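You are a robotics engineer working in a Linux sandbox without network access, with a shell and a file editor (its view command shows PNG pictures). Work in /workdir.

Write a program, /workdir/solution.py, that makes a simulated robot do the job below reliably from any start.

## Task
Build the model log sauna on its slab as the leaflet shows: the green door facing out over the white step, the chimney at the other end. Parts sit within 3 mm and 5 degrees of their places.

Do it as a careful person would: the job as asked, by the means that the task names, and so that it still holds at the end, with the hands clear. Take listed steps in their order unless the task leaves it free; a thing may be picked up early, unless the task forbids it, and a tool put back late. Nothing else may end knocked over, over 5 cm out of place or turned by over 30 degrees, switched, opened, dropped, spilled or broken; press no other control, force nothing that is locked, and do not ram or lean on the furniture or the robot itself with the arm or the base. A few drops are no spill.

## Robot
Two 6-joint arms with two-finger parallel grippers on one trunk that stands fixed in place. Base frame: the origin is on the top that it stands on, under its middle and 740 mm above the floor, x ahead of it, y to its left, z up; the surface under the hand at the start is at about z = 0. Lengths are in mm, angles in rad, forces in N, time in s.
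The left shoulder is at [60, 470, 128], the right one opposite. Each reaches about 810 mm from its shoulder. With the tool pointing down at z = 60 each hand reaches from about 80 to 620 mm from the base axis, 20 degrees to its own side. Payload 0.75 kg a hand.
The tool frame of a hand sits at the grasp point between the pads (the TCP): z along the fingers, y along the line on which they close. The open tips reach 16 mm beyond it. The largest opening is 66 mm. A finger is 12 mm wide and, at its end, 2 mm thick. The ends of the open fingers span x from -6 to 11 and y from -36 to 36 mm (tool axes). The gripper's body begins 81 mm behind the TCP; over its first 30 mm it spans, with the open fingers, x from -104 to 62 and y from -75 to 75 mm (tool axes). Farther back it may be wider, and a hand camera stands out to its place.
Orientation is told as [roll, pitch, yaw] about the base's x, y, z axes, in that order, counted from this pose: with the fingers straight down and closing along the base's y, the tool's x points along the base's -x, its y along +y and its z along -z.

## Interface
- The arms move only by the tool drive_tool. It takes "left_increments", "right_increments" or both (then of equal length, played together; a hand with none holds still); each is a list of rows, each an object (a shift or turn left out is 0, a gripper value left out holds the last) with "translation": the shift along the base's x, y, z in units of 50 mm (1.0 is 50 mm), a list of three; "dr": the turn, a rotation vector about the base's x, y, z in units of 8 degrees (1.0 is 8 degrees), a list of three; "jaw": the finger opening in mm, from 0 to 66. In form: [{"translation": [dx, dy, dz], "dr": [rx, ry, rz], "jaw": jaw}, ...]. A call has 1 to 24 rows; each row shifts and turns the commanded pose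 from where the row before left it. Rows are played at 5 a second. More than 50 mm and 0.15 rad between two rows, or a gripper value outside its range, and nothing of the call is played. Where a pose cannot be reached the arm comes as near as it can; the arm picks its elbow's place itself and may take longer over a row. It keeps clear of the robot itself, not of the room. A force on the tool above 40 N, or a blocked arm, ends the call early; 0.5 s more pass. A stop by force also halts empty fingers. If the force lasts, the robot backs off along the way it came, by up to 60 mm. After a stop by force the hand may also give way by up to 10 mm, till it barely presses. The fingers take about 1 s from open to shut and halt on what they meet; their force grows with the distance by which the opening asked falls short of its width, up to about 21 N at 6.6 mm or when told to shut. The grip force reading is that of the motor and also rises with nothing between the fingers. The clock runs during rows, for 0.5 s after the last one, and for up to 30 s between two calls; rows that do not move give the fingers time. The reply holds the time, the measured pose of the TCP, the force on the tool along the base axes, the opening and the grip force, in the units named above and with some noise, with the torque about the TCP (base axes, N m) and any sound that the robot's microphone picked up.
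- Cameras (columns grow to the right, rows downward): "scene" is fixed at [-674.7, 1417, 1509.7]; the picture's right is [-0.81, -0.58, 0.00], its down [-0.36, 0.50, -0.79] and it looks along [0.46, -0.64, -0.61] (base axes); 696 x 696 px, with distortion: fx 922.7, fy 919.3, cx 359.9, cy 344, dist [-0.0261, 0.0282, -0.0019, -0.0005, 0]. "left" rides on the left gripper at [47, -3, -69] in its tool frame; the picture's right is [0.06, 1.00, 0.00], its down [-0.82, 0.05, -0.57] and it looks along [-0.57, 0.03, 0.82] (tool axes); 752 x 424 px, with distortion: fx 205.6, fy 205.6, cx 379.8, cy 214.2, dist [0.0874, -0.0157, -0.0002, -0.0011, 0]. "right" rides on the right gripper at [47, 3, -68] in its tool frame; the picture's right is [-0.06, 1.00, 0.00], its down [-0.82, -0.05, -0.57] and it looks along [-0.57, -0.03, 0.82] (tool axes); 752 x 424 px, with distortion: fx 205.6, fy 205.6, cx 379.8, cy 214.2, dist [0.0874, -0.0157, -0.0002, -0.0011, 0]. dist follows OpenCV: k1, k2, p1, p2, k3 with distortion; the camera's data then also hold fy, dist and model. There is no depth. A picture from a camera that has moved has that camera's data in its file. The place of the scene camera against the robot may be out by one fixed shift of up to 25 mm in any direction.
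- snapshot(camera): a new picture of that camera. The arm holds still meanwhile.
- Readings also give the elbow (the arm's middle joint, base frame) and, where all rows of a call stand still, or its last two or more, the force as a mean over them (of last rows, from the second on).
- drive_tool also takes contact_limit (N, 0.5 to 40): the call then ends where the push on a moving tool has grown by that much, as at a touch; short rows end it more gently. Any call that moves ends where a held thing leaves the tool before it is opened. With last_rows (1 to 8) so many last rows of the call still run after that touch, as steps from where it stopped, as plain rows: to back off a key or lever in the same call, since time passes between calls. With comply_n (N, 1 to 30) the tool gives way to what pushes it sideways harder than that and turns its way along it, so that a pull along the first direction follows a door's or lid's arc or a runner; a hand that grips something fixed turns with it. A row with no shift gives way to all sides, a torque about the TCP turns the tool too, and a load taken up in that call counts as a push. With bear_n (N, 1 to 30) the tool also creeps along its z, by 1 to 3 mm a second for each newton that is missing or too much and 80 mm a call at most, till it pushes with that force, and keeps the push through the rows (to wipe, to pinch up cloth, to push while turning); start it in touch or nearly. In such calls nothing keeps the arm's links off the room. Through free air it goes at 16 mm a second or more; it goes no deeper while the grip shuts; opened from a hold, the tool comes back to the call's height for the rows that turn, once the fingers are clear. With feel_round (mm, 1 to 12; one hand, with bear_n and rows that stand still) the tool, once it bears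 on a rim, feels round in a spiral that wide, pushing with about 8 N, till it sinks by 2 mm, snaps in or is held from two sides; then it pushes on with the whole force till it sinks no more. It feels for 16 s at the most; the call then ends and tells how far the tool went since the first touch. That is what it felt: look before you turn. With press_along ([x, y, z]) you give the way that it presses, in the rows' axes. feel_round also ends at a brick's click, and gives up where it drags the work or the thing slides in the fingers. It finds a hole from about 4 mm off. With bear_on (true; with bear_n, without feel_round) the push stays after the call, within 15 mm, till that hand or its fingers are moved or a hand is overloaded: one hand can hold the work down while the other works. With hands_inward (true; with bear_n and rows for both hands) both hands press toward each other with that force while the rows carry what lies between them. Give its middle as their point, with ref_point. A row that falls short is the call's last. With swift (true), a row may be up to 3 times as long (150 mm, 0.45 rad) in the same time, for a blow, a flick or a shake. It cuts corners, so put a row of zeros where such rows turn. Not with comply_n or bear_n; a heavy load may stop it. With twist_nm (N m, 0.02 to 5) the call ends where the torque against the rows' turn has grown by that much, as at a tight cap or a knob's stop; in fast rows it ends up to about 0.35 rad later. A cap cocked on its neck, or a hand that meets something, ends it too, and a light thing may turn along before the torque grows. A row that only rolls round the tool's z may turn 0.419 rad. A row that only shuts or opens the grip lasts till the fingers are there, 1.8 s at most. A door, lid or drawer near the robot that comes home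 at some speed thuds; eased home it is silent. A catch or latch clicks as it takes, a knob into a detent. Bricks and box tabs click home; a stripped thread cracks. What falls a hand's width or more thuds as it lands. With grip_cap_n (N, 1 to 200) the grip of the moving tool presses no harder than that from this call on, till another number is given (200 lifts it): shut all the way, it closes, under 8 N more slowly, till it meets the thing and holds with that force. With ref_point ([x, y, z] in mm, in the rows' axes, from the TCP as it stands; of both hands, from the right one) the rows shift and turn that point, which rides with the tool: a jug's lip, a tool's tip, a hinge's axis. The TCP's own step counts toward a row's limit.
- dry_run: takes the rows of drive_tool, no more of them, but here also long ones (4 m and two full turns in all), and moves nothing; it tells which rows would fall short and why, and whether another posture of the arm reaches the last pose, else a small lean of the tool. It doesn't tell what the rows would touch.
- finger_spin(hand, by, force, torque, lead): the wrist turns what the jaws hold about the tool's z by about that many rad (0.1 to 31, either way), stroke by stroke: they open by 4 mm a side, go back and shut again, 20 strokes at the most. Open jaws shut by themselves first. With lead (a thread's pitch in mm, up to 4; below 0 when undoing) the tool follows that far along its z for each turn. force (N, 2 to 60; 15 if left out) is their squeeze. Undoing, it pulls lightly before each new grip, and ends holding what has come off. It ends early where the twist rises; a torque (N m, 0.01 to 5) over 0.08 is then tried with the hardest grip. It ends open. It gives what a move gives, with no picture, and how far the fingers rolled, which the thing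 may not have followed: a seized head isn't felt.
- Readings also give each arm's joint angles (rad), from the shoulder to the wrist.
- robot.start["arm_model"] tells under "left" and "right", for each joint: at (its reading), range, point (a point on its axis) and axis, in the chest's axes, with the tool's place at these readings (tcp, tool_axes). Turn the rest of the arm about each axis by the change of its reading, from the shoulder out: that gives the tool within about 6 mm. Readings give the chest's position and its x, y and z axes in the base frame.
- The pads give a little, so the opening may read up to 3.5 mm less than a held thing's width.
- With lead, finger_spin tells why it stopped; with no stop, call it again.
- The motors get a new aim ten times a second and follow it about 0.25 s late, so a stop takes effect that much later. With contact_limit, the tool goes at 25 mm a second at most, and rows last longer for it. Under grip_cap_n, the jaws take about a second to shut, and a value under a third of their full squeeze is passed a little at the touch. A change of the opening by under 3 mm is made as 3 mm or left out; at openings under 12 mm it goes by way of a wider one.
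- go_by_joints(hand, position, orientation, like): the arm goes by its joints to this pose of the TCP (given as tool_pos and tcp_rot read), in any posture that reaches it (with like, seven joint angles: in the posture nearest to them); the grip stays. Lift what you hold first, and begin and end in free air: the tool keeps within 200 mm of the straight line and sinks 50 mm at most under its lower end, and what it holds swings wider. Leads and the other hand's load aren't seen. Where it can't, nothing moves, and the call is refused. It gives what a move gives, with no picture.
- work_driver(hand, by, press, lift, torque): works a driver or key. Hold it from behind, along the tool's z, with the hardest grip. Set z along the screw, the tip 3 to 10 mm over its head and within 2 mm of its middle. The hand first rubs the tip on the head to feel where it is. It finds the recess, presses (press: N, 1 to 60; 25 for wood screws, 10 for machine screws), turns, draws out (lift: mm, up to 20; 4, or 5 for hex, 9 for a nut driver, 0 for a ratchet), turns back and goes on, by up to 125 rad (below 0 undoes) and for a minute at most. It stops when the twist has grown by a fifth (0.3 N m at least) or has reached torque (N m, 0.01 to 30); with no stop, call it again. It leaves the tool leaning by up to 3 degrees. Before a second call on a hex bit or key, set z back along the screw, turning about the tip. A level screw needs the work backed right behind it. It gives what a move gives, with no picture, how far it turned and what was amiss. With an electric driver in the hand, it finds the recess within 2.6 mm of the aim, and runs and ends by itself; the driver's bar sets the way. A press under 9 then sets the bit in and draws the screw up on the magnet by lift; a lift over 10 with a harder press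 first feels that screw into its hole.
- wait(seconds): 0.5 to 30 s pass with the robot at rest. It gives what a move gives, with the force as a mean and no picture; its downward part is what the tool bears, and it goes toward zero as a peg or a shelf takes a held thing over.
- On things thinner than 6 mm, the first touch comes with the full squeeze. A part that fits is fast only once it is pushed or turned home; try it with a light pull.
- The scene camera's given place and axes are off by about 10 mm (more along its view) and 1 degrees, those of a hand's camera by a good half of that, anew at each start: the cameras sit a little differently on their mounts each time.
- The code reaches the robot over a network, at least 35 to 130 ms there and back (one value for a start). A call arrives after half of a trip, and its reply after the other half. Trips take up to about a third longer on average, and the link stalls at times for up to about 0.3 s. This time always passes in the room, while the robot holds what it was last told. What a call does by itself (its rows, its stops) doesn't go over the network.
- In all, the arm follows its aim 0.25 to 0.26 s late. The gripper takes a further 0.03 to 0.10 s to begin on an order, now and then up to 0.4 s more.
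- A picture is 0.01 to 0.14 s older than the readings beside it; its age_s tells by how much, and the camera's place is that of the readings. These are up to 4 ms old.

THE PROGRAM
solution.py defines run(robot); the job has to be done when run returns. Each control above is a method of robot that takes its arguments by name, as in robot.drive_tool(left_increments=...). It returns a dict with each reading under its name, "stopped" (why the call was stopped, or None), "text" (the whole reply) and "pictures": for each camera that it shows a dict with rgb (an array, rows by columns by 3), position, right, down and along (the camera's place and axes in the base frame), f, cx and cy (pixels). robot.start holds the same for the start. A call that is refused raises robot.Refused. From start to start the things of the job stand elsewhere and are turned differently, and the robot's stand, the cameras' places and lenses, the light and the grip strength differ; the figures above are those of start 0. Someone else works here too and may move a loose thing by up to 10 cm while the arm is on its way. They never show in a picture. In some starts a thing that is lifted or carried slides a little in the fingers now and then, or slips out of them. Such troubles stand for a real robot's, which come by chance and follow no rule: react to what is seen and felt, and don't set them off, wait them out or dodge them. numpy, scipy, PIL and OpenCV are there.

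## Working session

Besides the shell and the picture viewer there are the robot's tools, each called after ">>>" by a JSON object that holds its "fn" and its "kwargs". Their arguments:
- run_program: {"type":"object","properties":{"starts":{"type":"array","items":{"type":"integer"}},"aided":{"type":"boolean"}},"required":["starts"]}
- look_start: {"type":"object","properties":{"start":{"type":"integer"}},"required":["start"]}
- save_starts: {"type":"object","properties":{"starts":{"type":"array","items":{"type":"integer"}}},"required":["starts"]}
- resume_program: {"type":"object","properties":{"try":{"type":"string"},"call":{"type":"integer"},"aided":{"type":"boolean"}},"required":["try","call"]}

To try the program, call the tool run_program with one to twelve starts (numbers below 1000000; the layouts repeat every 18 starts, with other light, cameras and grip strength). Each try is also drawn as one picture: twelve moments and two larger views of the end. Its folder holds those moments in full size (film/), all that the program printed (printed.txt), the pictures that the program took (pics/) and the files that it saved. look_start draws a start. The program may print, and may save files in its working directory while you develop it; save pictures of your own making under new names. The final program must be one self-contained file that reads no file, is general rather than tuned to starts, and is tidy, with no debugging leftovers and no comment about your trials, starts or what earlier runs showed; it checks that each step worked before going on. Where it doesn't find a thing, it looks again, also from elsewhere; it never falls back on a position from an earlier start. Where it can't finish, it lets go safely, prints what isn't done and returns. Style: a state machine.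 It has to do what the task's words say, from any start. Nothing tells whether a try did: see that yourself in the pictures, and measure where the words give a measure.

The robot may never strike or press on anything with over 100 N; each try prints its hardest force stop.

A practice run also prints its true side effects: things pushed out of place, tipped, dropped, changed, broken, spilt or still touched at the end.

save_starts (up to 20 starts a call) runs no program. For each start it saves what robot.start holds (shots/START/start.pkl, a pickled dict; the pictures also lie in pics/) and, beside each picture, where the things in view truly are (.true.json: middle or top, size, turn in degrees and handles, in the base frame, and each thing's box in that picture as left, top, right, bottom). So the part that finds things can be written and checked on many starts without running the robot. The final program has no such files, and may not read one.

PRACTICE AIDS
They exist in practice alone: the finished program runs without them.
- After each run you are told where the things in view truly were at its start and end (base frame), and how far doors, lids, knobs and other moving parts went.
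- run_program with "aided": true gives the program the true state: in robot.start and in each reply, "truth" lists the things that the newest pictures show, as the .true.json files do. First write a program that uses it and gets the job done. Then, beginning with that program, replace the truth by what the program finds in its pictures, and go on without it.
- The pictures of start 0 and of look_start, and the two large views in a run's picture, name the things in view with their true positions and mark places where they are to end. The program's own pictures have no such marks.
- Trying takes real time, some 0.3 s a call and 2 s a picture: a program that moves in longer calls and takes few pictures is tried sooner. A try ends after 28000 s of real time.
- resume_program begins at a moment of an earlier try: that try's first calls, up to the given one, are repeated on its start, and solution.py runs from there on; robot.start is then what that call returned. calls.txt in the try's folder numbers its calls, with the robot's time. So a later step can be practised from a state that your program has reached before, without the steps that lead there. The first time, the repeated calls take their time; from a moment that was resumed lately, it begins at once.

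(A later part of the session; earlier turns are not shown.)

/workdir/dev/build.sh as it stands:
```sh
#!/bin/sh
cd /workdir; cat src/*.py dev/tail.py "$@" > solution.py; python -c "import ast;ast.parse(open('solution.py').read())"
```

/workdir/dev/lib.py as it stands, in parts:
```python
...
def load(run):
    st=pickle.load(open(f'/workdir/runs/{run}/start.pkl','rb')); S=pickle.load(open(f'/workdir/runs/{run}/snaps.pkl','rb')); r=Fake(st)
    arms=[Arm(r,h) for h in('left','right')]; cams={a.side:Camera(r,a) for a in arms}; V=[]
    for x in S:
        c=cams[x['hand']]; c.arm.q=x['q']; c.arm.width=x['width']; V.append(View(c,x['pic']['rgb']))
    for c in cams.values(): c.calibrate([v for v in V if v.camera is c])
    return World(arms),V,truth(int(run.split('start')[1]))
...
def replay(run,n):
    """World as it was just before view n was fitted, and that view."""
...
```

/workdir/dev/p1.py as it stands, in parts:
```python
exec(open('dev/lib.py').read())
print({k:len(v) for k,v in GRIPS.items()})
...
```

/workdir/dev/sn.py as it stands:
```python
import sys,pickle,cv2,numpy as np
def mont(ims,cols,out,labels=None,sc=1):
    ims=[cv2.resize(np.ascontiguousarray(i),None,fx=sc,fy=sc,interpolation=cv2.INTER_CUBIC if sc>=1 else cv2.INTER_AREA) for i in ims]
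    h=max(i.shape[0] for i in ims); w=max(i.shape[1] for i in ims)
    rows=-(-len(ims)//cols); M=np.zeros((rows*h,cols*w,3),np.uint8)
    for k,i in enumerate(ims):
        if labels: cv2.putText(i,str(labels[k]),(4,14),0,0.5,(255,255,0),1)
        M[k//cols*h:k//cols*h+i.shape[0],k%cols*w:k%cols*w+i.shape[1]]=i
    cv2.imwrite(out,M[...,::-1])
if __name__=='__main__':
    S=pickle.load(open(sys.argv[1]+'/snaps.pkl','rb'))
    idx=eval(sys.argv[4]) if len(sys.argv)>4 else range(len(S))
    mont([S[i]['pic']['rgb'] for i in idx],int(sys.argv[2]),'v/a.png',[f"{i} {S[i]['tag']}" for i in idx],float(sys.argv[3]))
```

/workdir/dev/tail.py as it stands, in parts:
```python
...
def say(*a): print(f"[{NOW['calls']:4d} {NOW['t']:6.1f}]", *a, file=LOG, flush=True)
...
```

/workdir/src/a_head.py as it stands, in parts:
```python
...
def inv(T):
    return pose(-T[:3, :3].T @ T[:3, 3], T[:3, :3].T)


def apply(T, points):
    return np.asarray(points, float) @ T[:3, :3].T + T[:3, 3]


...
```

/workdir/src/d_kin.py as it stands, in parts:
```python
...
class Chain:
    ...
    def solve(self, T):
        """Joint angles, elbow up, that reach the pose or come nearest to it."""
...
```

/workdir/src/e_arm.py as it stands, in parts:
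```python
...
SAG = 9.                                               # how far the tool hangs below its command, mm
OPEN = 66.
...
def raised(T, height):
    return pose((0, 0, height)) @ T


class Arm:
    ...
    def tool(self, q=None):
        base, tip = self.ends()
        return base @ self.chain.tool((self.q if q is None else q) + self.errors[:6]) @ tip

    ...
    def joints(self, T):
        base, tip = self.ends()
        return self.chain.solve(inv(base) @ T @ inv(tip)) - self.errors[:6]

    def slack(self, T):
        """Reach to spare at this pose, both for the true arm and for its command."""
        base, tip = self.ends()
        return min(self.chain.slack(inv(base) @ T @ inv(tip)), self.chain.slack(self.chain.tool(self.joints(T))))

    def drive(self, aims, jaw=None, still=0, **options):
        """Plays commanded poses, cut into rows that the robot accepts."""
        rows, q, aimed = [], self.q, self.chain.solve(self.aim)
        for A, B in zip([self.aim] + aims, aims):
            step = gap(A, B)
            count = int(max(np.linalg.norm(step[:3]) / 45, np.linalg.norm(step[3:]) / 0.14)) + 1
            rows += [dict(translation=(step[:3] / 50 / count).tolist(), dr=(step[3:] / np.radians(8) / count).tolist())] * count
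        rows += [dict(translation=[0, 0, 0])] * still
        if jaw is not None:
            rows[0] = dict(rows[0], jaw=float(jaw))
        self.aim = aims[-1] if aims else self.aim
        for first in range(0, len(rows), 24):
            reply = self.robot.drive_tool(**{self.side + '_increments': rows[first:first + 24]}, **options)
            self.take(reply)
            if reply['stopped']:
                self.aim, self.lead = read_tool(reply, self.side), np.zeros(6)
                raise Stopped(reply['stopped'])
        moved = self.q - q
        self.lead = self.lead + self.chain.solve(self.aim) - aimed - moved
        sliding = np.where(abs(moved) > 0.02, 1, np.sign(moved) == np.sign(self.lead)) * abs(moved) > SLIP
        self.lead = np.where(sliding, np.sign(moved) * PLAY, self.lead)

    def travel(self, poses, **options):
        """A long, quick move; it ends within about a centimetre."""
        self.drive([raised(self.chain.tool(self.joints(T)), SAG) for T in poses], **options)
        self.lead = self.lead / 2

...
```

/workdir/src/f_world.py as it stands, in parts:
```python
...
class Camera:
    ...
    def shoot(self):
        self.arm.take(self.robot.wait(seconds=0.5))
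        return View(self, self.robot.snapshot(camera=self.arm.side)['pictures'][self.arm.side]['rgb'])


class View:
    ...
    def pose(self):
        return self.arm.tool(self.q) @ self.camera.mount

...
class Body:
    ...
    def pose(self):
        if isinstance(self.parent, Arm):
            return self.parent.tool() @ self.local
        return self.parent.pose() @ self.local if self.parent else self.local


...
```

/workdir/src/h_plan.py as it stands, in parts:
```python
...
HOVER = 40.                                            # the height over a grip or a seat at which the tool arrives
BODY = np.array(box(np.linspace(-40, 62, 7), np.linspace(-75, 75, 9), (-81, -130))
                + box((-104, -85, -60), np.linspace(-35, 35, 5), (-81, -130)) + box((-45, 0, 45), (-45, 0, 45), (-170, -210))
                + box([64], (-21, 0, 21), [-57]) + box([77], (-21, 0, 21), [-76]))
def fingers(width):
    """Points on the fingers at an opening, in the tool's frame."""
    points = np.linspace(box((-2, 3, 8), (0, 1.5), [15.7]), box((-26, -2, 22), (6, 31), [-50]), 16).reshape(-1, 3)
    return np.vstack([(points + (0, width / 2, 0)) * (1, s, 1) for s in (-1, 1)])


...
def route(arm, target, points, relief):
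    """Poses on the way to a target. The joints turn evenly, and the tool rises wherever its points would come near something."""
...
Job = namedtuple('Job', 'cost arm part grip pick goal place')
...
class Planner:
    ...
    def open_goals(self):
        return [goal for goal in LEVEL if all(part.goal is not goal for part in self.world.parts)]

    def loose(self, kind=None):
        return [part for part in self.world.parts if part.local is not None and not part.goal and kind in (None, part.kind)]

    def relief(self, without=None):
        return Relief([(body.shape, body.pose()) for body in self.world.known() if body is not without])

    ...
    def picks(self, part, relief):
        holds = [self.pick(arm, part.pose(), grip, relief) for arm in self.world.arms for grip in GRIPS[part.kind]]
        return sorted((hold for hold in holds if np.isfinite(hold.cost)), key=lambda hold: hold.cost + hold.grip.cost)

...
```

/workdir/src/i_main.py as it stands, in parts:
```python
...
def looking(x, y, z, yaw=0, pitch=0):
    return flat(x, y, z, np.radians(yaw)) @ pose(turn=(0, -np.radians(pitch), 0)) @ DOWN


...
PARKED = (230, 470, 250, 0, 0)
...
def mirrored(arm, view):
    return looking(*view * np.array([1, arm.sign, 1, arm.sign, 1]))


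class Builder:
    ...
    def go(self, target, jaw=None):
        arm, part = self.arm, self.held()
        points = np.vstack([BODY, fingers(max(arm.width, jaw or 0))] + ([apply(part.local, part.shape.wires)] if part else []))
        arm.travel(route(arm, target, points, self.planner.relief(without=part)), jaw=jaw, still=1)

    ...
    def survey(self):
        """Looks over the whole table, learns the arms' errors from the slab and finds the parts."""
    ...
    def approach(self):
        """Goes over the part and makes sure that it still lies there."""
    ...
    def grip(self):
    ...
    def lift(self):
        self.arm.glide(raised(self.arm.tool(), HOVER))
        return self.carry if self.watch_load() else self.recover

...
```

```bash
cd /workdir; export OMP_NUM_THREADS=1 OPENBLAS_NUM_THREADS=1; cat > dev/r1.py <<'E'
exec(open('dev/lib.py').read())
run,n,tgt=sys.argv[1],int(sys.argv[2]),None
W,v=replay(run,n); arm=v.arm
print(arm.chain.sign, arm.chain.limits.T)
part=[p for p in W.parts if p.parent is arm][0]
P=Planner(W); goal=P.open_goals()[0]
target=raised(W.slab.pose()@goal.place@inv(part.local),HOVER)
print('q',arm.q,'target q',arm.joints(target))
pts=np.vstack([BODY,fingers(arm.width),apply(part.local,part.shape.wires)])
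for T in route(arm,target,pts,P.relief(without=part)):
    A=raised(arm.chain.tool(arm.joints(T)),SAG); print(T[:3,3],arm.chain.solve(A),round(arm.chain.slack(A)))
E
python dev/r1.py 014_start16 93; python dev/r1.py 014_start14 97; grep -n "STOPPED" runs/014_start16/log.txt | cut -c1-900; python - <<'E'
import pickle
s=pickle.load(open('/workdir/runs/014_start16/start.pkl','rb'))
print(s['arm_model']['right']); print(s['right_joint angles'], s['left_joint angles']); print(s.keys())
E
```

```text
[1. 1. 1. 1. 1. 1.] [[-3.05 -1.82  0.03 -3.05 -1.83 -3.05]
 [ 3.05  1.22  3.11  3.05  2.2   3.05]]
q [0.29 0.42 1.39 0.03 1.3  0.26] target q [1.19 0.3  1.26 0.03 1.54 1.53]
[ 506.94 -337.75  281.07] [0.29 0.5  0.63 0.03 1.97 0.25] 14
[ 487.96 -314.97  319.14] [0.35 0.65 0.2  0.03 2.25 0.34] -1
[ 473.32 -291.62  325.2 ] [0.41 0.64 0.2  0.03 2.27 0.42] -1
[ 469.27 -263.5   315.26] [0.47 0.66 0.2  0.03 2.25 0.51] -1
[ 459.65 -237.38  305.32] [0.53 0.59 0.37 0.03 2.14 0.59] 2
[ 444.08 -214.52  295.39] [0.59 0.51 0.55 0.03 2.04 0.68] 9
[ 427.16 -192.74  269.45] [0.65 0.43 0.79 0.03 1.89 0.76] 26
[ 408.95 -172.13  243.51] [0.71 0.39 0.95 0.03 1.77 0.85] 43
[ 389.53 -152.77  227.36] [0.77 0.36 1.04 0.03 1.7  0.93] 53
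[ 369.   -134.72  217.42] [0.83 0.35 1.09 0.03 1.66 1.02] 60
[ 347.45 -118.06  207.48] [0.89 0.34 1.14 0.03 1.62 1.1 ] 66
[ 324.96 -102.85  197.54] [0.95 0.33 1.19 0.03 1.58 1.19] 73
[301.65 -89.14 192.67] [1.01 0.32 1.22 0.03 1.56 1.27] 77
[277.62 -76.98 187.66] [1.07 0.32 1.24 0.03 1.54 1.36] 81
[252.96 -66.4  191.73] [1.13 0.31 1.24 0.03 1.55 1.44] 81
[227.8  -57.45 197.8 ] [1.19 0.3  1.23 0.03 1.57 1.53] 79
[227.8  -57.45 197.8 ] [1.19 0.3  1.23 0.03 1.57 1.53] 79
[1. 1. 1. 1. 1. 1.] [[-3.05 -1.82  0.03 -3.05 -1.83 -3.05]
 [ 3.05  1.22  3.11  3.05  2.2   3.05]]
q [0.01 0.81 0.75 0.27 1.7  1.26] target q [ 1.12  0.59  0.83 -0.21  1.6  -2.06]
[ 593.67 -411.22  104.16] [0.01 0.81 0.72 0.27 1.73 1.27] 20
[ 591.68 -395.01  107.07] [0.05 0.8  0.72 0.26 1.73 1.17] 20
[ 589.21 -378.88  109.98] [0.08 0.8  0.72 0.24 1.73 1.06] 20
[ 586.25 -362.85  112.88] [0.12 0.79 0.71 0.23 1.73 0.95] 20
[ 582.82 -346.92  130.73] [0.15 0.79 0.64 0.21 1.79 0.86] 15
[ 578.92 -331.12  149.64] [0.19 0.81 0.55 0.2  1.86 0.76] 9
[ 574.55 -315.44  168.54] [0.23 0.86 0.39 0.19 1.96 0.67] 3
[ 564.09 -301.8   187.45] [0.26 0.86 0.32 0.18 2.02 0.57] 1
[ 551.02 -289.48  206.36] [0.3  0.83 0.3  0.16 2.06 0.46] 1
[ 536.9  -278.11  225.27] [0.33 0.81 0.28 0.15 2.1  0.35] 1
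[ 526.19 -265.84  236.17] [0.37 0.79 0.26 0.13 2.12 0.24] 0
[ 523.64 -250.04  231.08] [0.4  0.8  0.27 0.11 2.1  0.13] 0
[ 524.53 -232.17  217.99] [0.44 0.81 0.29 0.09 2.06 0.01] 1
[ 511.55 -221.34  231.65] [ 0.48  0.8   0.27  0.08  2.09 -0.1 ] 0
[ 495.14 -212.96  250.56] [ 0.51  0.78  0.23  0.06  2.14 -0.21] 0
[ 482.44 -202.94  261.47] [ 0.55  0.77  0.2   0.04  2.17 -0.33] 0
[ 477.43 -188.13  257.85] [ 0.58  0.78  0.2   0.03  2.16 -0.45] 0
[ 476.78 -169.86  244.76] [ 0.62  0.78  0.25  0.01  2.1  -0.56] 0
[ 475.07 -151.63  231.67] [ 0.66  0.8   0.27 -0.01  2.05 -0.67] 0
[ 472.33 -133.48  218.57] [ 0.69  0.81  0.28 -0.03  2.01 -0.79] 1
[ 467.04 -116.79  205.48] [ 0.73  0.79  0.38 -0.04  1.93 -0.9 ] 3
[ 456.29 -104.55  197.99] [ 0.76  0.73  0.51 -0.06  1.85 -1.  ] 7
[445.16 -92.65 200.77] [ 0.8   0.73  0.51 -0.07  1.85 -1.11] 8
[433.67 -81.07 196.54] [ 0.84  0.7   0.58 -0.09  1.8  -1.22] 11
[421.83 -69.85 200.09] [ 0.87  0.7   0.58 -0.1   1.8  -1.33] 11
[409.63 -58.98 203.  ] [ 0.91  0.69  0.58 -0.12  1.79 -1.44] 11
[397.1  -48.49 200.51] [ 0.94  0.67  0.63 -0.13  1.76 -1.54] 14
[384.24 -38.38 197.41] [ 0.98  0.65  0.67 -0.15  1.72 -1.65] 17
[371.06 -28.66 193.63] [ 1.02  0.63  0.72 -0.16  1.69 -1.75] 20
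[357.57 -19.34 194.79] [ 1.05  0.62  0.73 -0.18  1.67 -1.86] 22
[343.79 -10.44 191.37] [ 1.09  0.61  0.77 -0.19  1.64 -1.96] 25
[329.73  -1.97 194.28] [ 1.12  0.6   0.78 -0.21  1.63 -2.07] 26
[329.73  -1.97 194.28] [ 1.12  0.6   0.78 -0.21  1.63 -2.07] 26
153:[ 147  305.7] STOPPED stopped in row 4 (left hand): the held thing left the tool; the commanded pose is now the measured one | t: 305.7 left_tool_pos: [246.3, 360.2, 58.1] left_tcp_rot: [-0.019, -0.043, 1.454] left_contact_force: [-0.7, 0.4, -2.8] left_moment: [-0.01, -0.05, 0.04] left_gripper_width: 0.0 left_finger_force: 19.8 left_joint angles: [0.578, -0.284, 0.0, 2.478, -0.058, 0.949, 2.063] left_elbow: [37.0, 485.0, 433.0] right_tool_pos: [239.3, -462.2, 267.2] right_tcp_rot: [0.051, -0.042, -0.016] right_contact_force: [1.5, 0.2, 1.3] right_moment: [-0.03, -0.03, 0.04] right_gripper_width: 37.8 right_finger_force: 0.1 right_joint angles: [-0.012, -0.611, 0.0, 1.986, 0.052, 1.726, 0.01] right_elbow: [-63.0, -468.1, 408.0] left joints allow a turn about the tool's z of: [5.061, -0.873] chest position: [0.1, -0.1
540:[ 418  807.9] STOPPED stopped (right hand): the arm was blocked; the commanded pose is now the measured one | t: 807.9 left_tool_pos: [227.8, 477.7, 257.6] left_tcp_rot: [0.052, 0.042, -0.044] left_contact_force: [-0.7, -0.8, -0.6] left_mean force: [0.85, -0.04, 0.3] left_moment: [0.05, -0.03, -0.04] left_gripper_width: 31.8 left_finger_force: 0.1 left_joint angles: [0.019, -0.6, 0.0, 2.012, -0.056, 1.772, -0.035] left_elbow: [-61.0, 471.9, 409.1] right_tool_pos: [526.1, -299.2, 314.3] right_tcp_rot: [0.075, -0.124, 0.035] right_contact_force: [0.3, 0.8, -2.3] right_mean force: [-5.1, -1.31, -13.6] right_moment: [0.09, -0.06, -0.05] right_gripper_width: 11.3 right_finger_force: 33.2 right_joint angles: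 [0.337, 0.674, 0.0, 0.225, 0.042, 2.101, 0.321] right_elbow: [281.1, -392.8, 325.0] chest position
546:[ 425  826.8] STOPPED stopped in row 10 (right hand): the force on the tool passed its limit at 40 N (the readings are from after the stop); the commanded pose is now the measured one | t: 826.8 left_tool_pos: [227.8, 477.8, 257.8] left_tcp_rot: [0.052, 0.042, -0.042] left_contact_force: [0.2, -0.2, -0.8] left_moment: [0.04, -0.03, -0.01] left_gripper_width: 31.8 left_finger_force: 0.1 left_joint angles: [0.017, -0.6, 0.0, 2.011, -0.054, 1.772, -0.035] left_elbow: [-61.0, 471.9, 409.1] right_tool_pos: [242.1, -559.8, 85.0] right_tcp_rot: [-0.127, -0.494, 0.546] right_contact_force: [1.8, -2.2, 0.3] right_moment: [0.11, -0.04, 0.57] right_gripper_width: 14.1 right_finger_force: 33.0 right_joint angles: [-0.922, -0.567, 0.0, 2.676, 0.6, 0.93, -1.777] right_elbow: [-7.0, -381.9, 413.0] right hand out of reach, approached as far as the arm can: row 9 (row 9: the arm would meet 
{'at': [0.88663, 0.20926, 0.0, 1.15506, 0.00122, 1.79664, 0.87947], 'range': [[-3.05433, 3.05433], [-1.81514, 1.22173], [0.0, 0.0], [0.03491, 3.10669], [-3.05433, 3.05433], [-1.8326, 2.19911], [-3.05433, 3.05433]], 'point': [[60.0, -470.0, -48.0], [60.0, -470.0, 0.0], [60.0, -470.0, 0.0], [136.2, -376.5, 281.1], [259.9, -224.8, 322.1], [321.8, -149.0, 342.6], [320.4, -150.5, 237.9]], 'axis': [[0.0, 0.0, 1.0], [-0.775, 0.632, 0.0], [0.0, 0.0, 0.0], [-0.775, 0.632, 0.0], [0.6186, 0.7585, 0.205], [-0.7751, 0.6318, 0.0012], [-0.0132, -0.0142, -0.9998]], 'slides': [False, False, False, False, False, False, False], 'tcp': [319.2, -151.8, 142.9], 'tool_axes': [[-0.9999, -0.0067, 0.0125], [-0.0069, 0.9999, -0.0142], [-0.0124, -0.0142, -0.9998]]}
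[0.887, 0.209, 0.0, 1.155, 0.002, 1.796, 0.88] [0.923, 0.379, 0.0, 1.103, 0.0, 1.684, 0.918]
dict_keys(['stopped', 'text', 't', 'left_tool_pos', 'left_tcp_rot', 'left_contact_force', 'left_moment', 'left_gripper_width', 'left_finger_force', 'left_joint angles', 'left_elbow', 'right_tool_pos', 'right_tcp_rot', 'right_contact_force', 'right_moment', 'right_gripper_width', 'right_finger_force', 'right_joint angles', 'right_elbow', 'chest position', 'chest axes', 'pictures', 'arm_model'])
```

```bash
cd /workdir; python - <<'E'
import json
j=json.load(open('shots/11/pics/000_scene.true.json'))
print(j.keys())
for k,v in j.items():
    if k!='things': print(k,v)
for t in j['things']: 
    if t['name'] in('model roof','ridge beam','model chimney','slate slab') or 'log' not in t['name']: print(t)
E
ls runs/014_start11 | grep -v '^[vow][0-9]' ; cat runs/014_start11/printed.txt | tail -30; python dev/sum.py 014_start11 | tail -6; python dev/sum.py 014_start6 | tail -5 | cut -c1-600
```

```text
dict_keys(['time_s', 'things'])
time_s 0.0
{'name': 'slate slab', 'centre': [289.0, -25.0, 15.0], 'size': [180.0, 230.0, 30.0], 'yaw': -90.0, 'tilt': 0, 'foot_top_z': [0.0, 30.0], 'box': [347, 321, 447, 393]}
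{'name': 'gable', 'centre': [407.0, 392.0, 28.0], 'size': [160.0, 20.0, 55.0], 'yaw': -97.0, 'tilt': 0, 'foot_top_z': [0.0, 55.0], 'box': [209, 404, 269, 448]}
{'name': 'gable', 'centre': [415.0, -464.0, 28.0], 'size': [160.0, 20.0, 55.0], 'yaw': 97.0, 'tilt': 0, 'foot_top_z': [0.0, 55.0], 'box': [425, 249, 456, 282]}
{'name': 'ridge beam', 'centre': [517.0, 353.0, 9.0], 'size': [190.0, 14.0, 17.0], 'yaw': 99.0, 'tilt': 0, 'foot_top_z': [0.0, 17.0], 'box': [189, 373, 241, 425]}
{'name': 'model roof', 'centre': [581.0, -358.0, 34.0], 'size': [184.0, 210.0, 69.0], 'yaw': 86.0, 'tilt': 0, 'foot_top_z': [0.0, 69.0], 'box': [342, 235, 421, 293]}
{'name': 'model chimney', 'centre': [425.0, 144.0, 23.0], 'size': [24.0, 24.0, 46.0], 'yaw': 23.0, 'tilt': 0, 'foot_top_z': [0.0, 46.0], 'box': [297, 353, 309, 375]}
calls.txt
film
film.png
log.txt
pics
printed.txt
rec.pkl
solution.py
start.pkl
The sauna is built.
real 1860 cpu 247 sim 902 calls 511 pics 101 recover@414
321 lo2 l 0 A.. L2.7 L-0.9 vv73:0.95/107 T[-0.2 0.4 -0.1 -0. -0.3 -0.2]
347 ga11 r 7 A.. L1.9 L0.4 vv78:0.85/90 T[-0.4 0.1 0.7 -0. -0.1 -0.2]
378 ga10 l 22 A.. L4.3 L4.1 vv83:0.93/107 T[0.4 -0.5 -0.7 0.1 -0.4 0.]
404 be12 l 15 RECOVER@414 A... L5.1 L3.3 vv89:0.80/146 T[0.2 -0.7 1.6 0.1 -0. -0.2]
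434 ro13 r 0 <NOTE right hand out of reach, approached as far as the arm can: row 17> A.!.. L1.9 L1.7 vv95:0.80/350 T[0.9 -1.6 1. 0.6 -0.2 0.1]
482 ch14 l 22 A.. L8. L6.6 vv100:0.59/69 T[0.4 -0.4 -0.9 0.6 0.4 -0.3] FINISH@508
350 ga10 r 0 A.. L0.3 vv83:0.85/81 T[-0.3 -0.3 0.4 0.1 0.1 0.2]
381 ga11 l 0 A.. L2.1 L1.7 vv88:0.77/78 T[0.5 -0.1 1.1 0.5 -0.2 0.1]
413 be12 l 7 RECOVER@423 A.. L7.6 L7.3 vv93:0.47/126 F[-0.5 -0.8 2.5 -0. -0.4 0.2]
438 be12 l 7 A..!. L7.2 L7.2 vv99:0.84/130 T[0.1 -0.2 1.6 -0. -0.4 0.4]
473 ro13 r -15 A.. L7.3 L7.2 vv104:0.33/240 <FORGET ro13 [266.8 9.2 88.]> SEARCH@499 <FORGET ch14 [404.8 113.1 -0.6]> SEARCH@573 SEARCH@637 SEARCH@701 SEARCH@765 FINISH@829
```

```bash
cd /workdir; cat dev/mo.py; python dev/mo.py 014_start11 o84,o86,o88,o89 2 0.62
```

```text
import sys,cv2,glob,numpy as np
sys.path.insert(0,'/workdir/dev')
from sn import mont
run=glob.glob(f'/workdir/runs/{sys.argv[1]}*')[0]; names=sys.argv[2].split(','); cols=int(sys.argv[3]) if len(sys.argv)>3 else 2; sc=float(sys.argv[4]) if len(sys.argv)>4 else 1
crop=eval(sys.argv[5]) if len(sys.argv)>5 else (0,0,752,424); ims=[]
for n in names:
    im=cv2.imread(f"{run}/{n[0]}{int(n[1:]):03d}.{'jpg' if n[0]=='o' else 'png'}")[...,::-1]; k=2 if n[0]=='o' else 1
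    if k==1: im=(255*(im/255.)**.8).astype(np.uint8)
    im=im[crop[1]*k:crop[3]*k,crop[0]*k:crop[2]*k]; ims.append(cv2.resize(im,None,fx=sc/k,fy=sc/k,interpolation=cv2.INTER_AREA if sc/k<1 else cv2.INTER_CUBIC))
mont(ims,cols,'/workdir/v/a.png',names)
```

View /workdir/v/a.png

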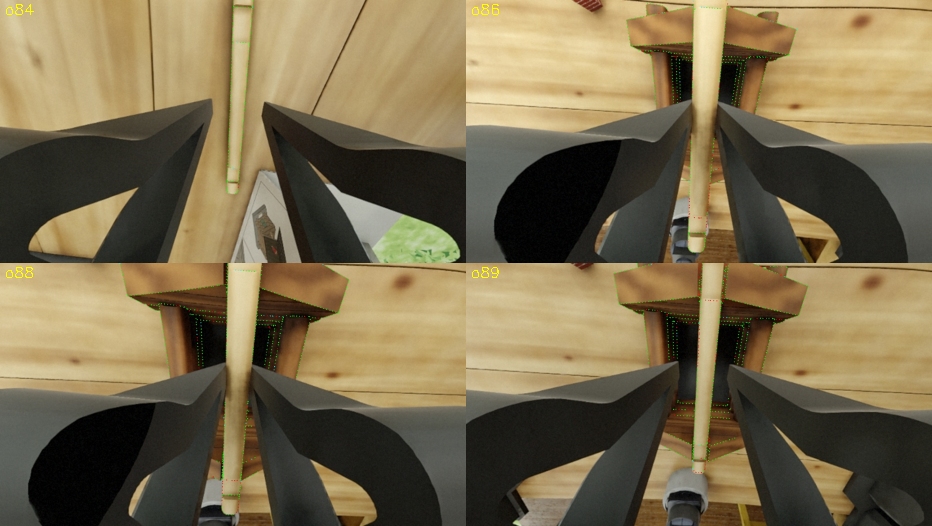

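```bash
cd /workdir; python dev/mo.py 014_start11 o84,v84,o89,v89,o88,v88 6 2.2 "(335,0,425,380)"
```

```text
(no output)
```

View /workdir/v/a.png

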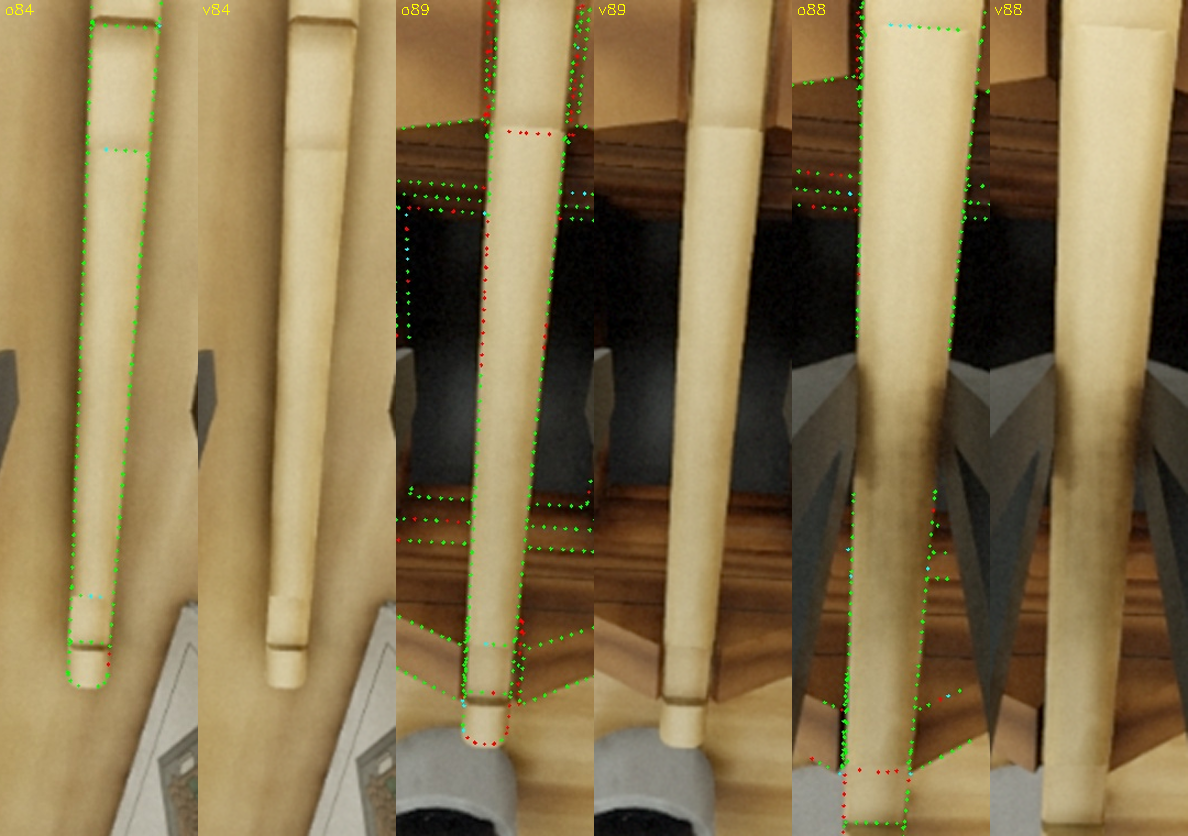

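```bash
cd /workdir; cat dev/ba2.py; for r in 014_start11 014_start6 014_start14 014_start16; do echo $r; grep -n "be12:" runs/$r/log.txt | grep -v "ro13:" | sed 's/.*fit \(v[0-9]*\).*\(be12:[0-9./]*\).*/\1 \2/' | tr '\n' ' '; echo; grep "ro13:" runs/$r/log.txt | sed 's/.*fit \(v[0-9]*\).*\(ro13:[0-9./]*\).*/\1 \2/' | tr '\n' ' ' | cut -c1-900; echo; done
```

```text
exec(open('dev/lib.py').read())
import os
M=pickle.load(open('dev/mounts.pkl','rb'))
free=sys.argv[1].split(','); sched=eval(sys.argv[2]); skip=sys.argv[3].split(',') if len(sys.argv)>3 else []
D=dict(DIM); views=[]; parts={}; P={}; T0={}
for s in (0,3,10):
    S=pickle.load(open(f'runs/006_start{s}/snaps.pkl','rb')); P[s]=pickle.load(open(f'dev/poses{s}.pkl','rb'))
    T0[s]=truth(s); parts[s]=pickle.load(open(f'dev/parts{s}.pkl','rb')) if os.path.exists(f'dev/parts{s}.pkl') else truth(s)
    lens=Lens(S[0]['pic']); cl={h:clear_mask(lens,M[(s,h)],66.) for h in('left','right')}
    for i in P[s]: views.append((s,i,S[i]['pic']['rgb'],cl[S[i]['hand']],lens))
def pts(d): return {k:np.vstack([p for _,p in v]).astype(float) for k,v in kit(d).items()}
nb=48*3; n=nb+len(free); off={0:0,3:48,10:96}
for reach in sched:
    SH={k:Shape(v) for k,v in kit(D).items()}; base=pts(D); dP={k:[] for k in base}
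    for nm in free:
        e=0.01; p2=pts({**D,nm:D[nm]+e})
        for k in base: dP[k].append((p2[k]-base[k])/e)
    dP={k:np.stack(v,-1) for k,v in dP.items()}
    H=np.zeros((n,n)); g=np.zeros(n); keep=[]; rs={k:[] for k in SH}
    for s,i,rgb,clear,lens in views:
        C=P[s][i]['C']; B=parts[s]
        mem=[j for j,(k,T) in enumerate(B) if k not in skip and np.linalg.norm(T[:3,3]-C[:3,3])<420]
        o=Outline(lens,clear,[(SH[k],inv(C)@T) for k,T in B],mem,7); o.match(rgb.astype(np.float32)+BLACK_LEVEL,clear,reach)
        r=(o.sight*o.point).sum(1); Jc=-np.c_[o.sight,np.cross(o.point,o.sight)]; J=np.zeros((len(r),n))
        for j in mem:
            k,T=B[j]; sel=o.member==j
            if not sel.any(): continue
            N=o.sight[sel]@(inv(C)@T)[:3,:3]; L=o.local[sel]
            J[sel,off[s]+3*j:off[s]+3*j+3]=np.c_[N[:,:2],np.cross(L,N)[:,2]]
            en=SH[k].ends[o.edge[sel]]; sh=o.share[sel,None,None]
            J[sel,nb:]=np.einsum('nk,nkp->np',N,dP[k][en[:,0]]*(1-sh)+dP[k][en[:,1]]*sh); rs[k].append(r[sel][o.weight[sel]>.5])
        w=o.weight/(1+(r/(reach/4))**2)
        Hc=Jc.T@(Jc*w[:,None])+np.diag(1/np.r_[[4.]*3,[.02]*3]**2); Hx=Jc.T@(J*w[:,None]); gc=Jc.T@(w*r); Hi=np.linalg.inv(Hc)
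        H+=J.T@(J*w[:,None])-Hx.T@Hi@Hx; g+=J.T@(w*r)-Hx.T@Hi@gc; keep.append((Hi,Hx,gc))
        P[s][i]['score']=float((o.weight*(abs(r)<1.2)).mean()); P[s][i]['H']=Hc
    for s in off:
        for j,(k,T) in enumerate(parts[s]):
            e=step_of(inv(T0[s][j][1])@T)[[0,1,5]]; W=30/np.array([.3,.3,.005])**2*(0.05 if k in('door','roof') else 1); a=off[s]+3*j
            H[a:a+3,a:a+3]+=np.diag(W); g[a:a+3]+=W*e
    H[nb:,nb:]+=np.eye(len(free))*1
    dx=-np.linalg.solve(H,g)*1.3
    for (s,i,*_),(Hi,Hx,gc) in zip(views,keep): P[s][i]['C']=P[s][i]['C']@nudge(-Hi@(1.3*gc+Hx@dx))
    for s in off:
        for j,b in enumerate(parts[s]): e=dx[off[s]+3*j:][:3]; b[1]=b[1]@flat(e[0],e[1],0,e[2])
    for a,nm in enumerate(free): D[nm]+=dx[nb+a]
    print(reach,{k:float(np.median(abs(np.concatenate(v))).round(2)) for k,v in rs.items() if v},{k:round(float(D[k]),2) for k in free},flush=True)
for s in off:
    pickle.dump(P[s],open(f'dev/poses{s}.pkl','wb')); pickle.dump(parts[s],open(f'dev/parts{s}.pkl','wb'))
    print(s,[(k,step_of(inv(T0[s][j][1])@T)[:2].round(1).tolist()) for j,(k,T) in enumerate(parts[s])])
014_start11
v84 be12:0.93/141 v85 be12:0.45/152 v85 be12:0.47/154 v86 be12:0.44/150 v86 be12:0.76/148 v87 be12:0.79/148 v88 be12:0.77/150 v89 be12:0.80/146 v89 be12:0.46/148 
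v90 ro13:0.82/372 v91 ro13:0.90/332 v92 ro13:0.58/330 v92 ro13:0.57/327 v93 ro13:0.44/324 v93 ro13:0.64/322 v94 ro13:0.65/320 v94 ro13:0.65/321 v95 ro13:0.80/350 v95 ro13:0.80/348 v98 ro13:0.84/161 v98 ro13:0.82/165 v99 ro13:0.81/182 v99 ro13:0.81/182 v100 ro13:0.83/169 v100 ro13:0.80/167 

014_start6
v54 be12:0.62/97 v89 be12:0.66/124 v90 be12:0.43/131 v90 be12:0.44/130 v91 be12:0.47/122 v91 be12:0.63/122 v92 be12:0.66/121 v92 be12:0.58/121 v93 be12:0.47/126 v94 be12:0.51/121 v95 be12:0.54/123 v95 be12:0.57/126 v96 be12:0.56/124 v96 be12:0.59/122 v97 be12:0.59/122 v97 be12:0.54/120 v98 be12:0.58/123 v98 be12:0.62/120 v99 be12:0.84/130 v99 be12:0.50/129 v105 be12:0.05/111 v105 be12:0.05/112 v105 be12:0.05/112 v105 be12:0.04/111 v105 be12:0.04/111 v106 be12:0.02/121 v106 be12:0.02/121 v106 be12:0.02/121 v107 be12:0.03/107 v107 be12:0.05/106 v107 be12:0.03/105 v107 be12:0.03/109 v107 be12:0.06/108 v107 be12:0.04/111 v107 be12:0.06/108 v108 be12:0.03/93 v108 be12:0.03/85 v108 be12:0.04/90 v108 be12:0.03/87 v108 be12:0.04/90 v108 be12:0.03/88 v109 be12:0.05/63 v109 be12:0.04/62 v110 be12:0.04/123 v110 be12:0.05/123 v110 be12:0.04/121 v110 be12:0.04/119 v110 be12:0.05/118 v110 be12:0.05/123 v110 be12:0.04/119 v115 be12:0.37/18 v118 be12:0.05/84 v118 be12:0.03/86 v118 be12:0.06/86 v118 be12:0.06/87 v118 be12:0.05/86 v119 be12:0.15/83 v119 be12:0.15/83 v119 be12:0.14/82 v120 be12:0.08/110 v120 be12:0.07/110 v120 be12:0.07/110 v120 be12:0.08/109 v120 be12:0.07/110 v120 be12:0.08/109 v125 be12:0.21/23 v128 be12:0.05/89 v128 be12:0.04/85 v128 be12:0.04/89 v128 be12:0.04/90 v128 be12:0.04/85 v129 be12:0.04/63 v129 be12:0.04/64 v130 be12:0.04/121 v130 be12:0.05/122 v130 be12:0.03/117 v130 be12:0.05/121 v130 be12:0.05/120 v130 be12:0.04/120 v130 be12:0.03/117 v130 be12:0.03/117 v135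 be12:0.44/17 v138 be12:0.05/84 v138 be12:0.06/85 v138 be12:0.05/85 v138 be12:0.04/79 v138 be12:0.04/85 v139 be12:0.12/83 v139 be12:0.11/83 v140 be12:0.07/108 v140 be12:0.06/109 v140 be12:0.06/108 v140 be12:0.07/109 v140 be12:0.07/109 v140 be12:0.06/109 v140 be12:0.06/109 v145 be12:0.23/22 v148 be12:0.04/85 v148 be12:0.03/92 v148 be12:0.04/84 v148 be12:0.04/85 v148 be12:0.03/91 v149 be12:0.03/65 v149 be12:0.03/67 v150 be12:0.05/121 v150 be12:0.06/121 v150 be12:0.06/119 v150 be12:0.05/120 v150 be12:0.05/122 v150 be12:0.05/118 v150 be12:0.05/120 v150 be12:0.03/119 v155 be12:0.44/17 v158 be12:0.07/85 v158 be12:0.08/83 v158 be12:0.07/83 v158 be12:0.07/86 v158 be12:0.07/88 v159 be12:0.09/80 v159 be12:0.09/79 v160 be12:0.08/111 v160 be12:0.07/110 v160 be12:0.07/110 v160 be12:0.07/110 v160 be12:0.07/111 v160 be12:0.07/109 v165 be12:0.21/20 v168 be12:0.03/87 v168 be12:0.03/87 v168 be12:0.03/88 v168 be12:0.03/88 v168 be12:0.03/88 v169 be12:0.02/92 v170 be12:0.09/120 v170 be12:0.08/123 v170 be12:0.07/120 v170 be12:0.07/120 v170 be12:0.08/123 v170 be12:0.07/123 v170 be12:0.08/120 v175 be12:0.26/17 v178 be12:0.06/83 v178 be12:0.06/82 v178 be12:0.06/83 v178 be12:0.05/84 v178 be12:0.05/84 v178 be12:0.05/86 v179 be12:0.05/80 v179 be12:0.04/89 v180 be12:0.10/111 v180 be12:0.09/110 v180 be12:0.09/110 v180 be12:0.08/110 v180 be12:0.08/110 v180 be12:0.08/110 v180 be12:0.08/109 v185 be12:0.20/23 v188 be12:0.04/89 v188 be12:0.04/90 v188 be12:0.04/90 v188 be12:0.03/92 v188 be12:0.04/89 v188 be12:0.03/91 v189 be12:0.03/62 v189 be12:0.05/64 v190 be12:0.07/121 v190 be12:0.07/119 v190 be12:0.08/120 v190 be12:0.07/122 v190 be12:0.07/121 v190 be12:0.08/119 v190 be12:0.08/121 v195 be12:0.36/18 v195 be12:0.32/16 v198 be12:0.06/82 v198 be12:0.06/83 v198 be12:0.04/82 v198 be12:0.05/84 v198 be12:0.07/85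 v199 be12:0.06/81 v199 be12:0.04/84 v200 be12:0.07/110 v200 be12:0.08/111 v200 be12:0.09/110 v200 be12:0.08/111 v200 be12:0.08/110 v200 be12:0.06/111 v200 be12:0.08/110 v205 be12:0.26/21 
v100 ro13:0.91/222 v101 ro13:0.85/189 v102 ro13:0.79/190 v103 ro13:0.73/189 v104 ro13:0.33/240 v121 ro13:0.98/10 v107 ro13:0.43/7 v118 ro13:1.00/8 

014_start14
v79 be12:0.84/80 v84 be12:0.81/139 v85 be12:0.64/137 v85 be12:0.70/136 v86 be12:0.76/135 v87 be12:0.69/135 v87 be12:0.61/136 v88 be12:0.82/139 v89 be12:0.65/136 v89 be12:0.69/142 v90 be12:0.73/142 v91 be12:0.88/83 v92 be12:0.62/130 v92 be12:0.67/114 v93 be12:0.55/117 v93 be12:0.58/83 v94 be12:0.73/84 v95 be12:0.59/137 v95 be12:0.59/98 v103 be12:0.15/54 v103 be12:0.16/54 v103 be12:0.17/54 v103 be12:0.16/54 v103 be12:0.19/55 v105 be12:0.25/49 v105 be12:0.26/48 v105 be12:0.25/50 v105 be12:0.27/48 v105 be12:0.27/48 
v96 ro13:0.72/345 v97 ro13:0.74/294 v98 ro13:0.88/301 v99 ro13:0.76/298 v100 ro13:0.69/305 v100 ro13:0.75/303 v101 ro13:0.72/304 v102 ro13:0.16/314 v104 ro13:0.50/2 v103 ro13:0.00/0 v105 ro13:0.00/0 

014_start16
v81 be12:0.65/140 v86 be12:0.88/146 v87 be12:0.59/149 v87 be12:0.58/152 v88 be12:0.53/150 v88 be12:0.61/152 v89 be12:0.77/148 v90 be12:0.77/147 v91 be12:0.62/152 v91 be12:0.50/154 
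v66 ro13:0.56/155 v92 ro13:0.92/241 v93 ro13:0.74/207 v94 ro13:0.74/210 v95 ro13:0.26/209 v95 ro13:0.77/220 v96 ro13:0.82/224 v97 ro13:0.73/284 v98 ro13:0.80/344 v99 ro13:0.71/328 v100 ro13:0.61/327 v100 ro13:0.50/337 v101 ro13:0.52/329 v101 ro13:0.58/332 v102 ro13:0.59/335 v102 ro13:0.60/332 v103 ro13:0.71/315 v104 ro13:0.77/373 v105 ro13:0.62/330 v105 ro13:0.61/330 v106 ro13:0.64/330 v106 ro13:0.66/329 v107 ro13:0.60/328 v107 ro13:0.58/337 v108 ro13:0.67/326 v109 ro13:0.66/347 v110 ro13:0.63/331 v110 ro13:0.63/329 v111 ro13:0.65/331 v111 ro13:0.66/330 v112 ro13:0.62/329 v112 ro13:0.61/327 v113 ro13:0.63/333 v114 ro13:0.66/323 v115 ro13:0.53/326 v115 ro13:0.53/326 v116 ro13:0.52/326 v116 ro13:0.53/327 v117 ro13:0.57/327 v117 ro13:0.58/324 v118 ro13:0.66/324 v119 ro13:0.75/350 v120 ro13:0.57/329 v120 ro13:0.57/327 v121 ro13:0.59/329 v121 ro13:0.59/328 v122 ro13:0.62/329 v122 ro13:0.62/32
```

```bash
cd /workdir; python dev/mo.py 014_start11 o90,o91,o94,o95,o98,o100 2 0.75
```

```text
(no output)
```

View /workdir/v/a.png

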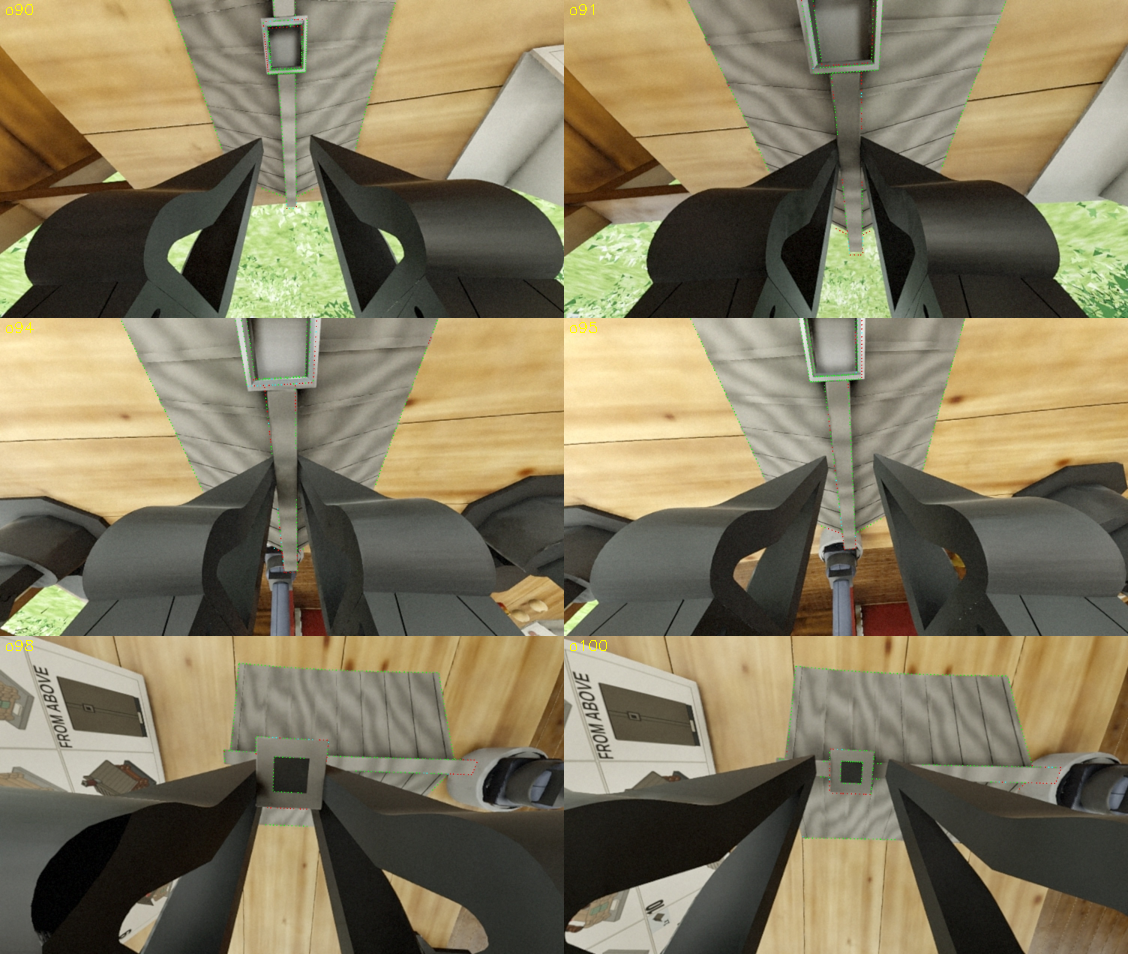

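```bash
cd /workdir; python dev/mo.py 014_start11 v90,o90,v91,o91,v95,o95 2 4 "(310,0,450,110)"
```

```text
(no output)
```

View /workdir/v/a.png

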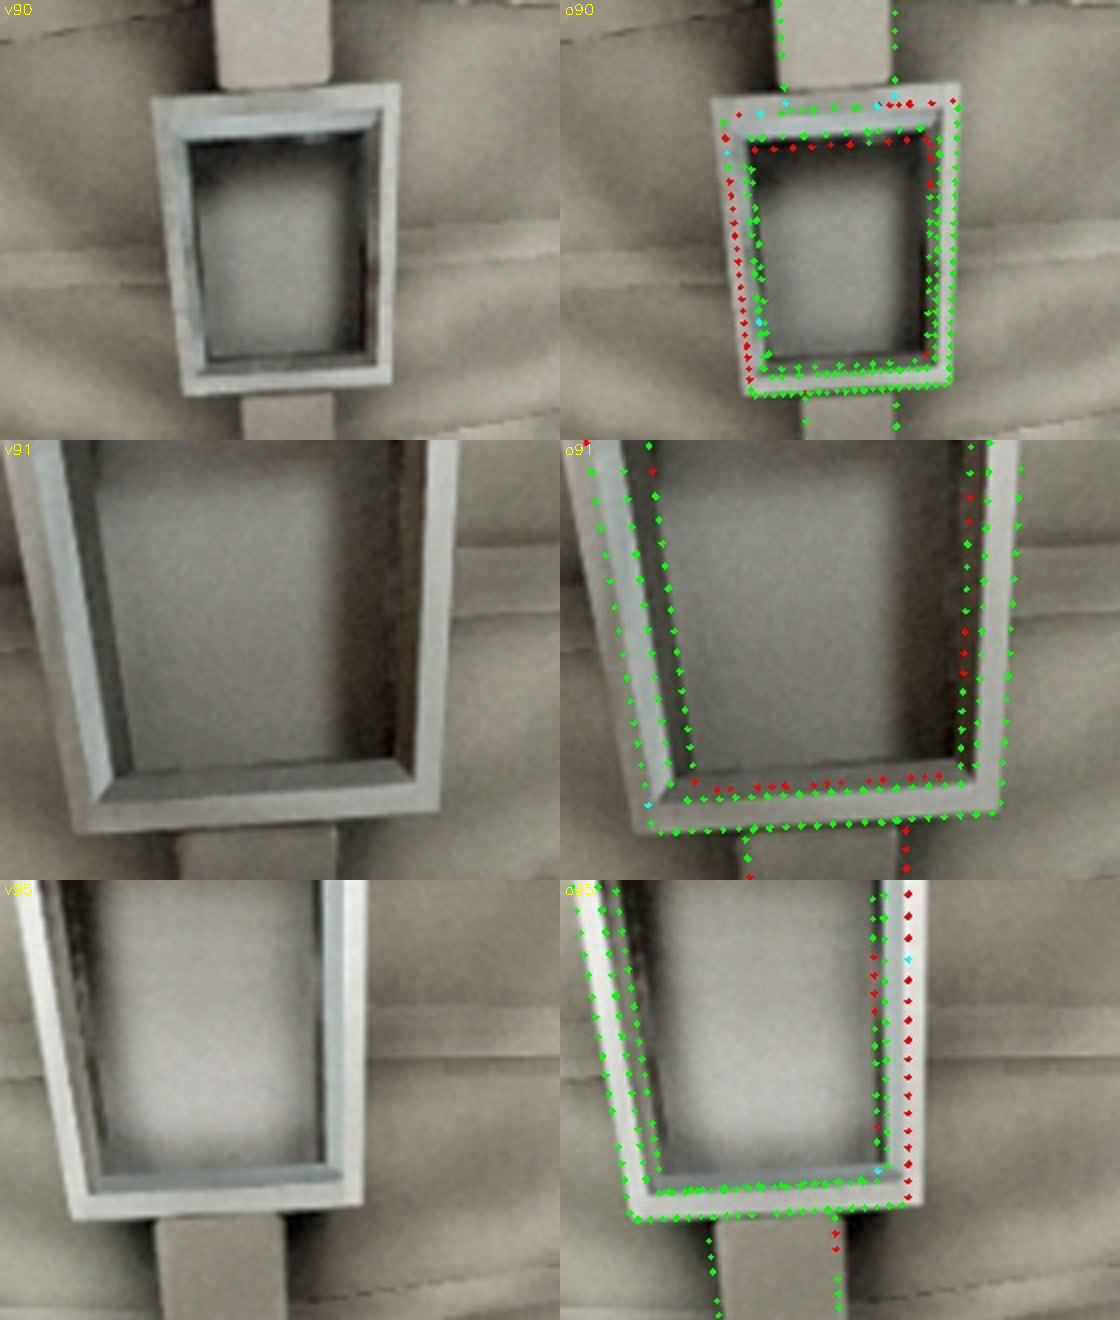

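```bash
cd /workdir; cat > dev/ex7.py <<'E'

def MAIN(b):
    b.survey(); W, P = b.world, b.planner
    roof = P.loose('roof')[0]; h = P.picks(roof, P.relief())[0]
    b.job = Job(0, h.arm, roof, h.grip, h.pose, None, roof.pose())
    b.approach(); b.grip(); b.lift()
    a = h.arm; o = [x for x in b.arms if x is not a][0]; s = a.sign
    here = a.tool()
    a.travel([pose((-90, 0, 30)) @ here], still=1)
    for k, yaw in enumerate((0, 90 * s, 45 * s)):
        b.arm = a; a.travel([looking(300, 70 * s, 290, yaw if yaw else 0)], still=1)
        b.arm = o
        if k == 0: b.go(looking(300, -190 * s, 130, 90 * s, 60), OPEN)
        v = b.cameras[o].shoot()
        REC[-1]['other'] = a.q
    b.go(mirrored(o, PARKED))
    # what a shortfall does to the commanded pose
    r = b.robot
    def rep(x): say('RAW', x['text'].replace('\n', ' | ')[:1500], list(x.keys()))
    rep(r.wait(seconds=0.5))
    rep(r.drive_tool(**{o.side + '_increments': [dict(translation=[0, 0, .9])] * 12}))
    rep(r.wait(seconds=0.5))
    rep(r.drive_tool(**{o.side + '_increments': [dict(translation=[0, 0, -.9])] * 2}))
    rep(r.drive_tool(**{o.side + '_increments': [dict(translation=[.9, 0, 0])] * 12}))
    rep(r.drive_tool(**{o.side + '_increments': [dict(translation=[-.9, 0, 0])] * 2}))
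E
dev/build.sh dev/ex7.py
```

```text
(no output)
```

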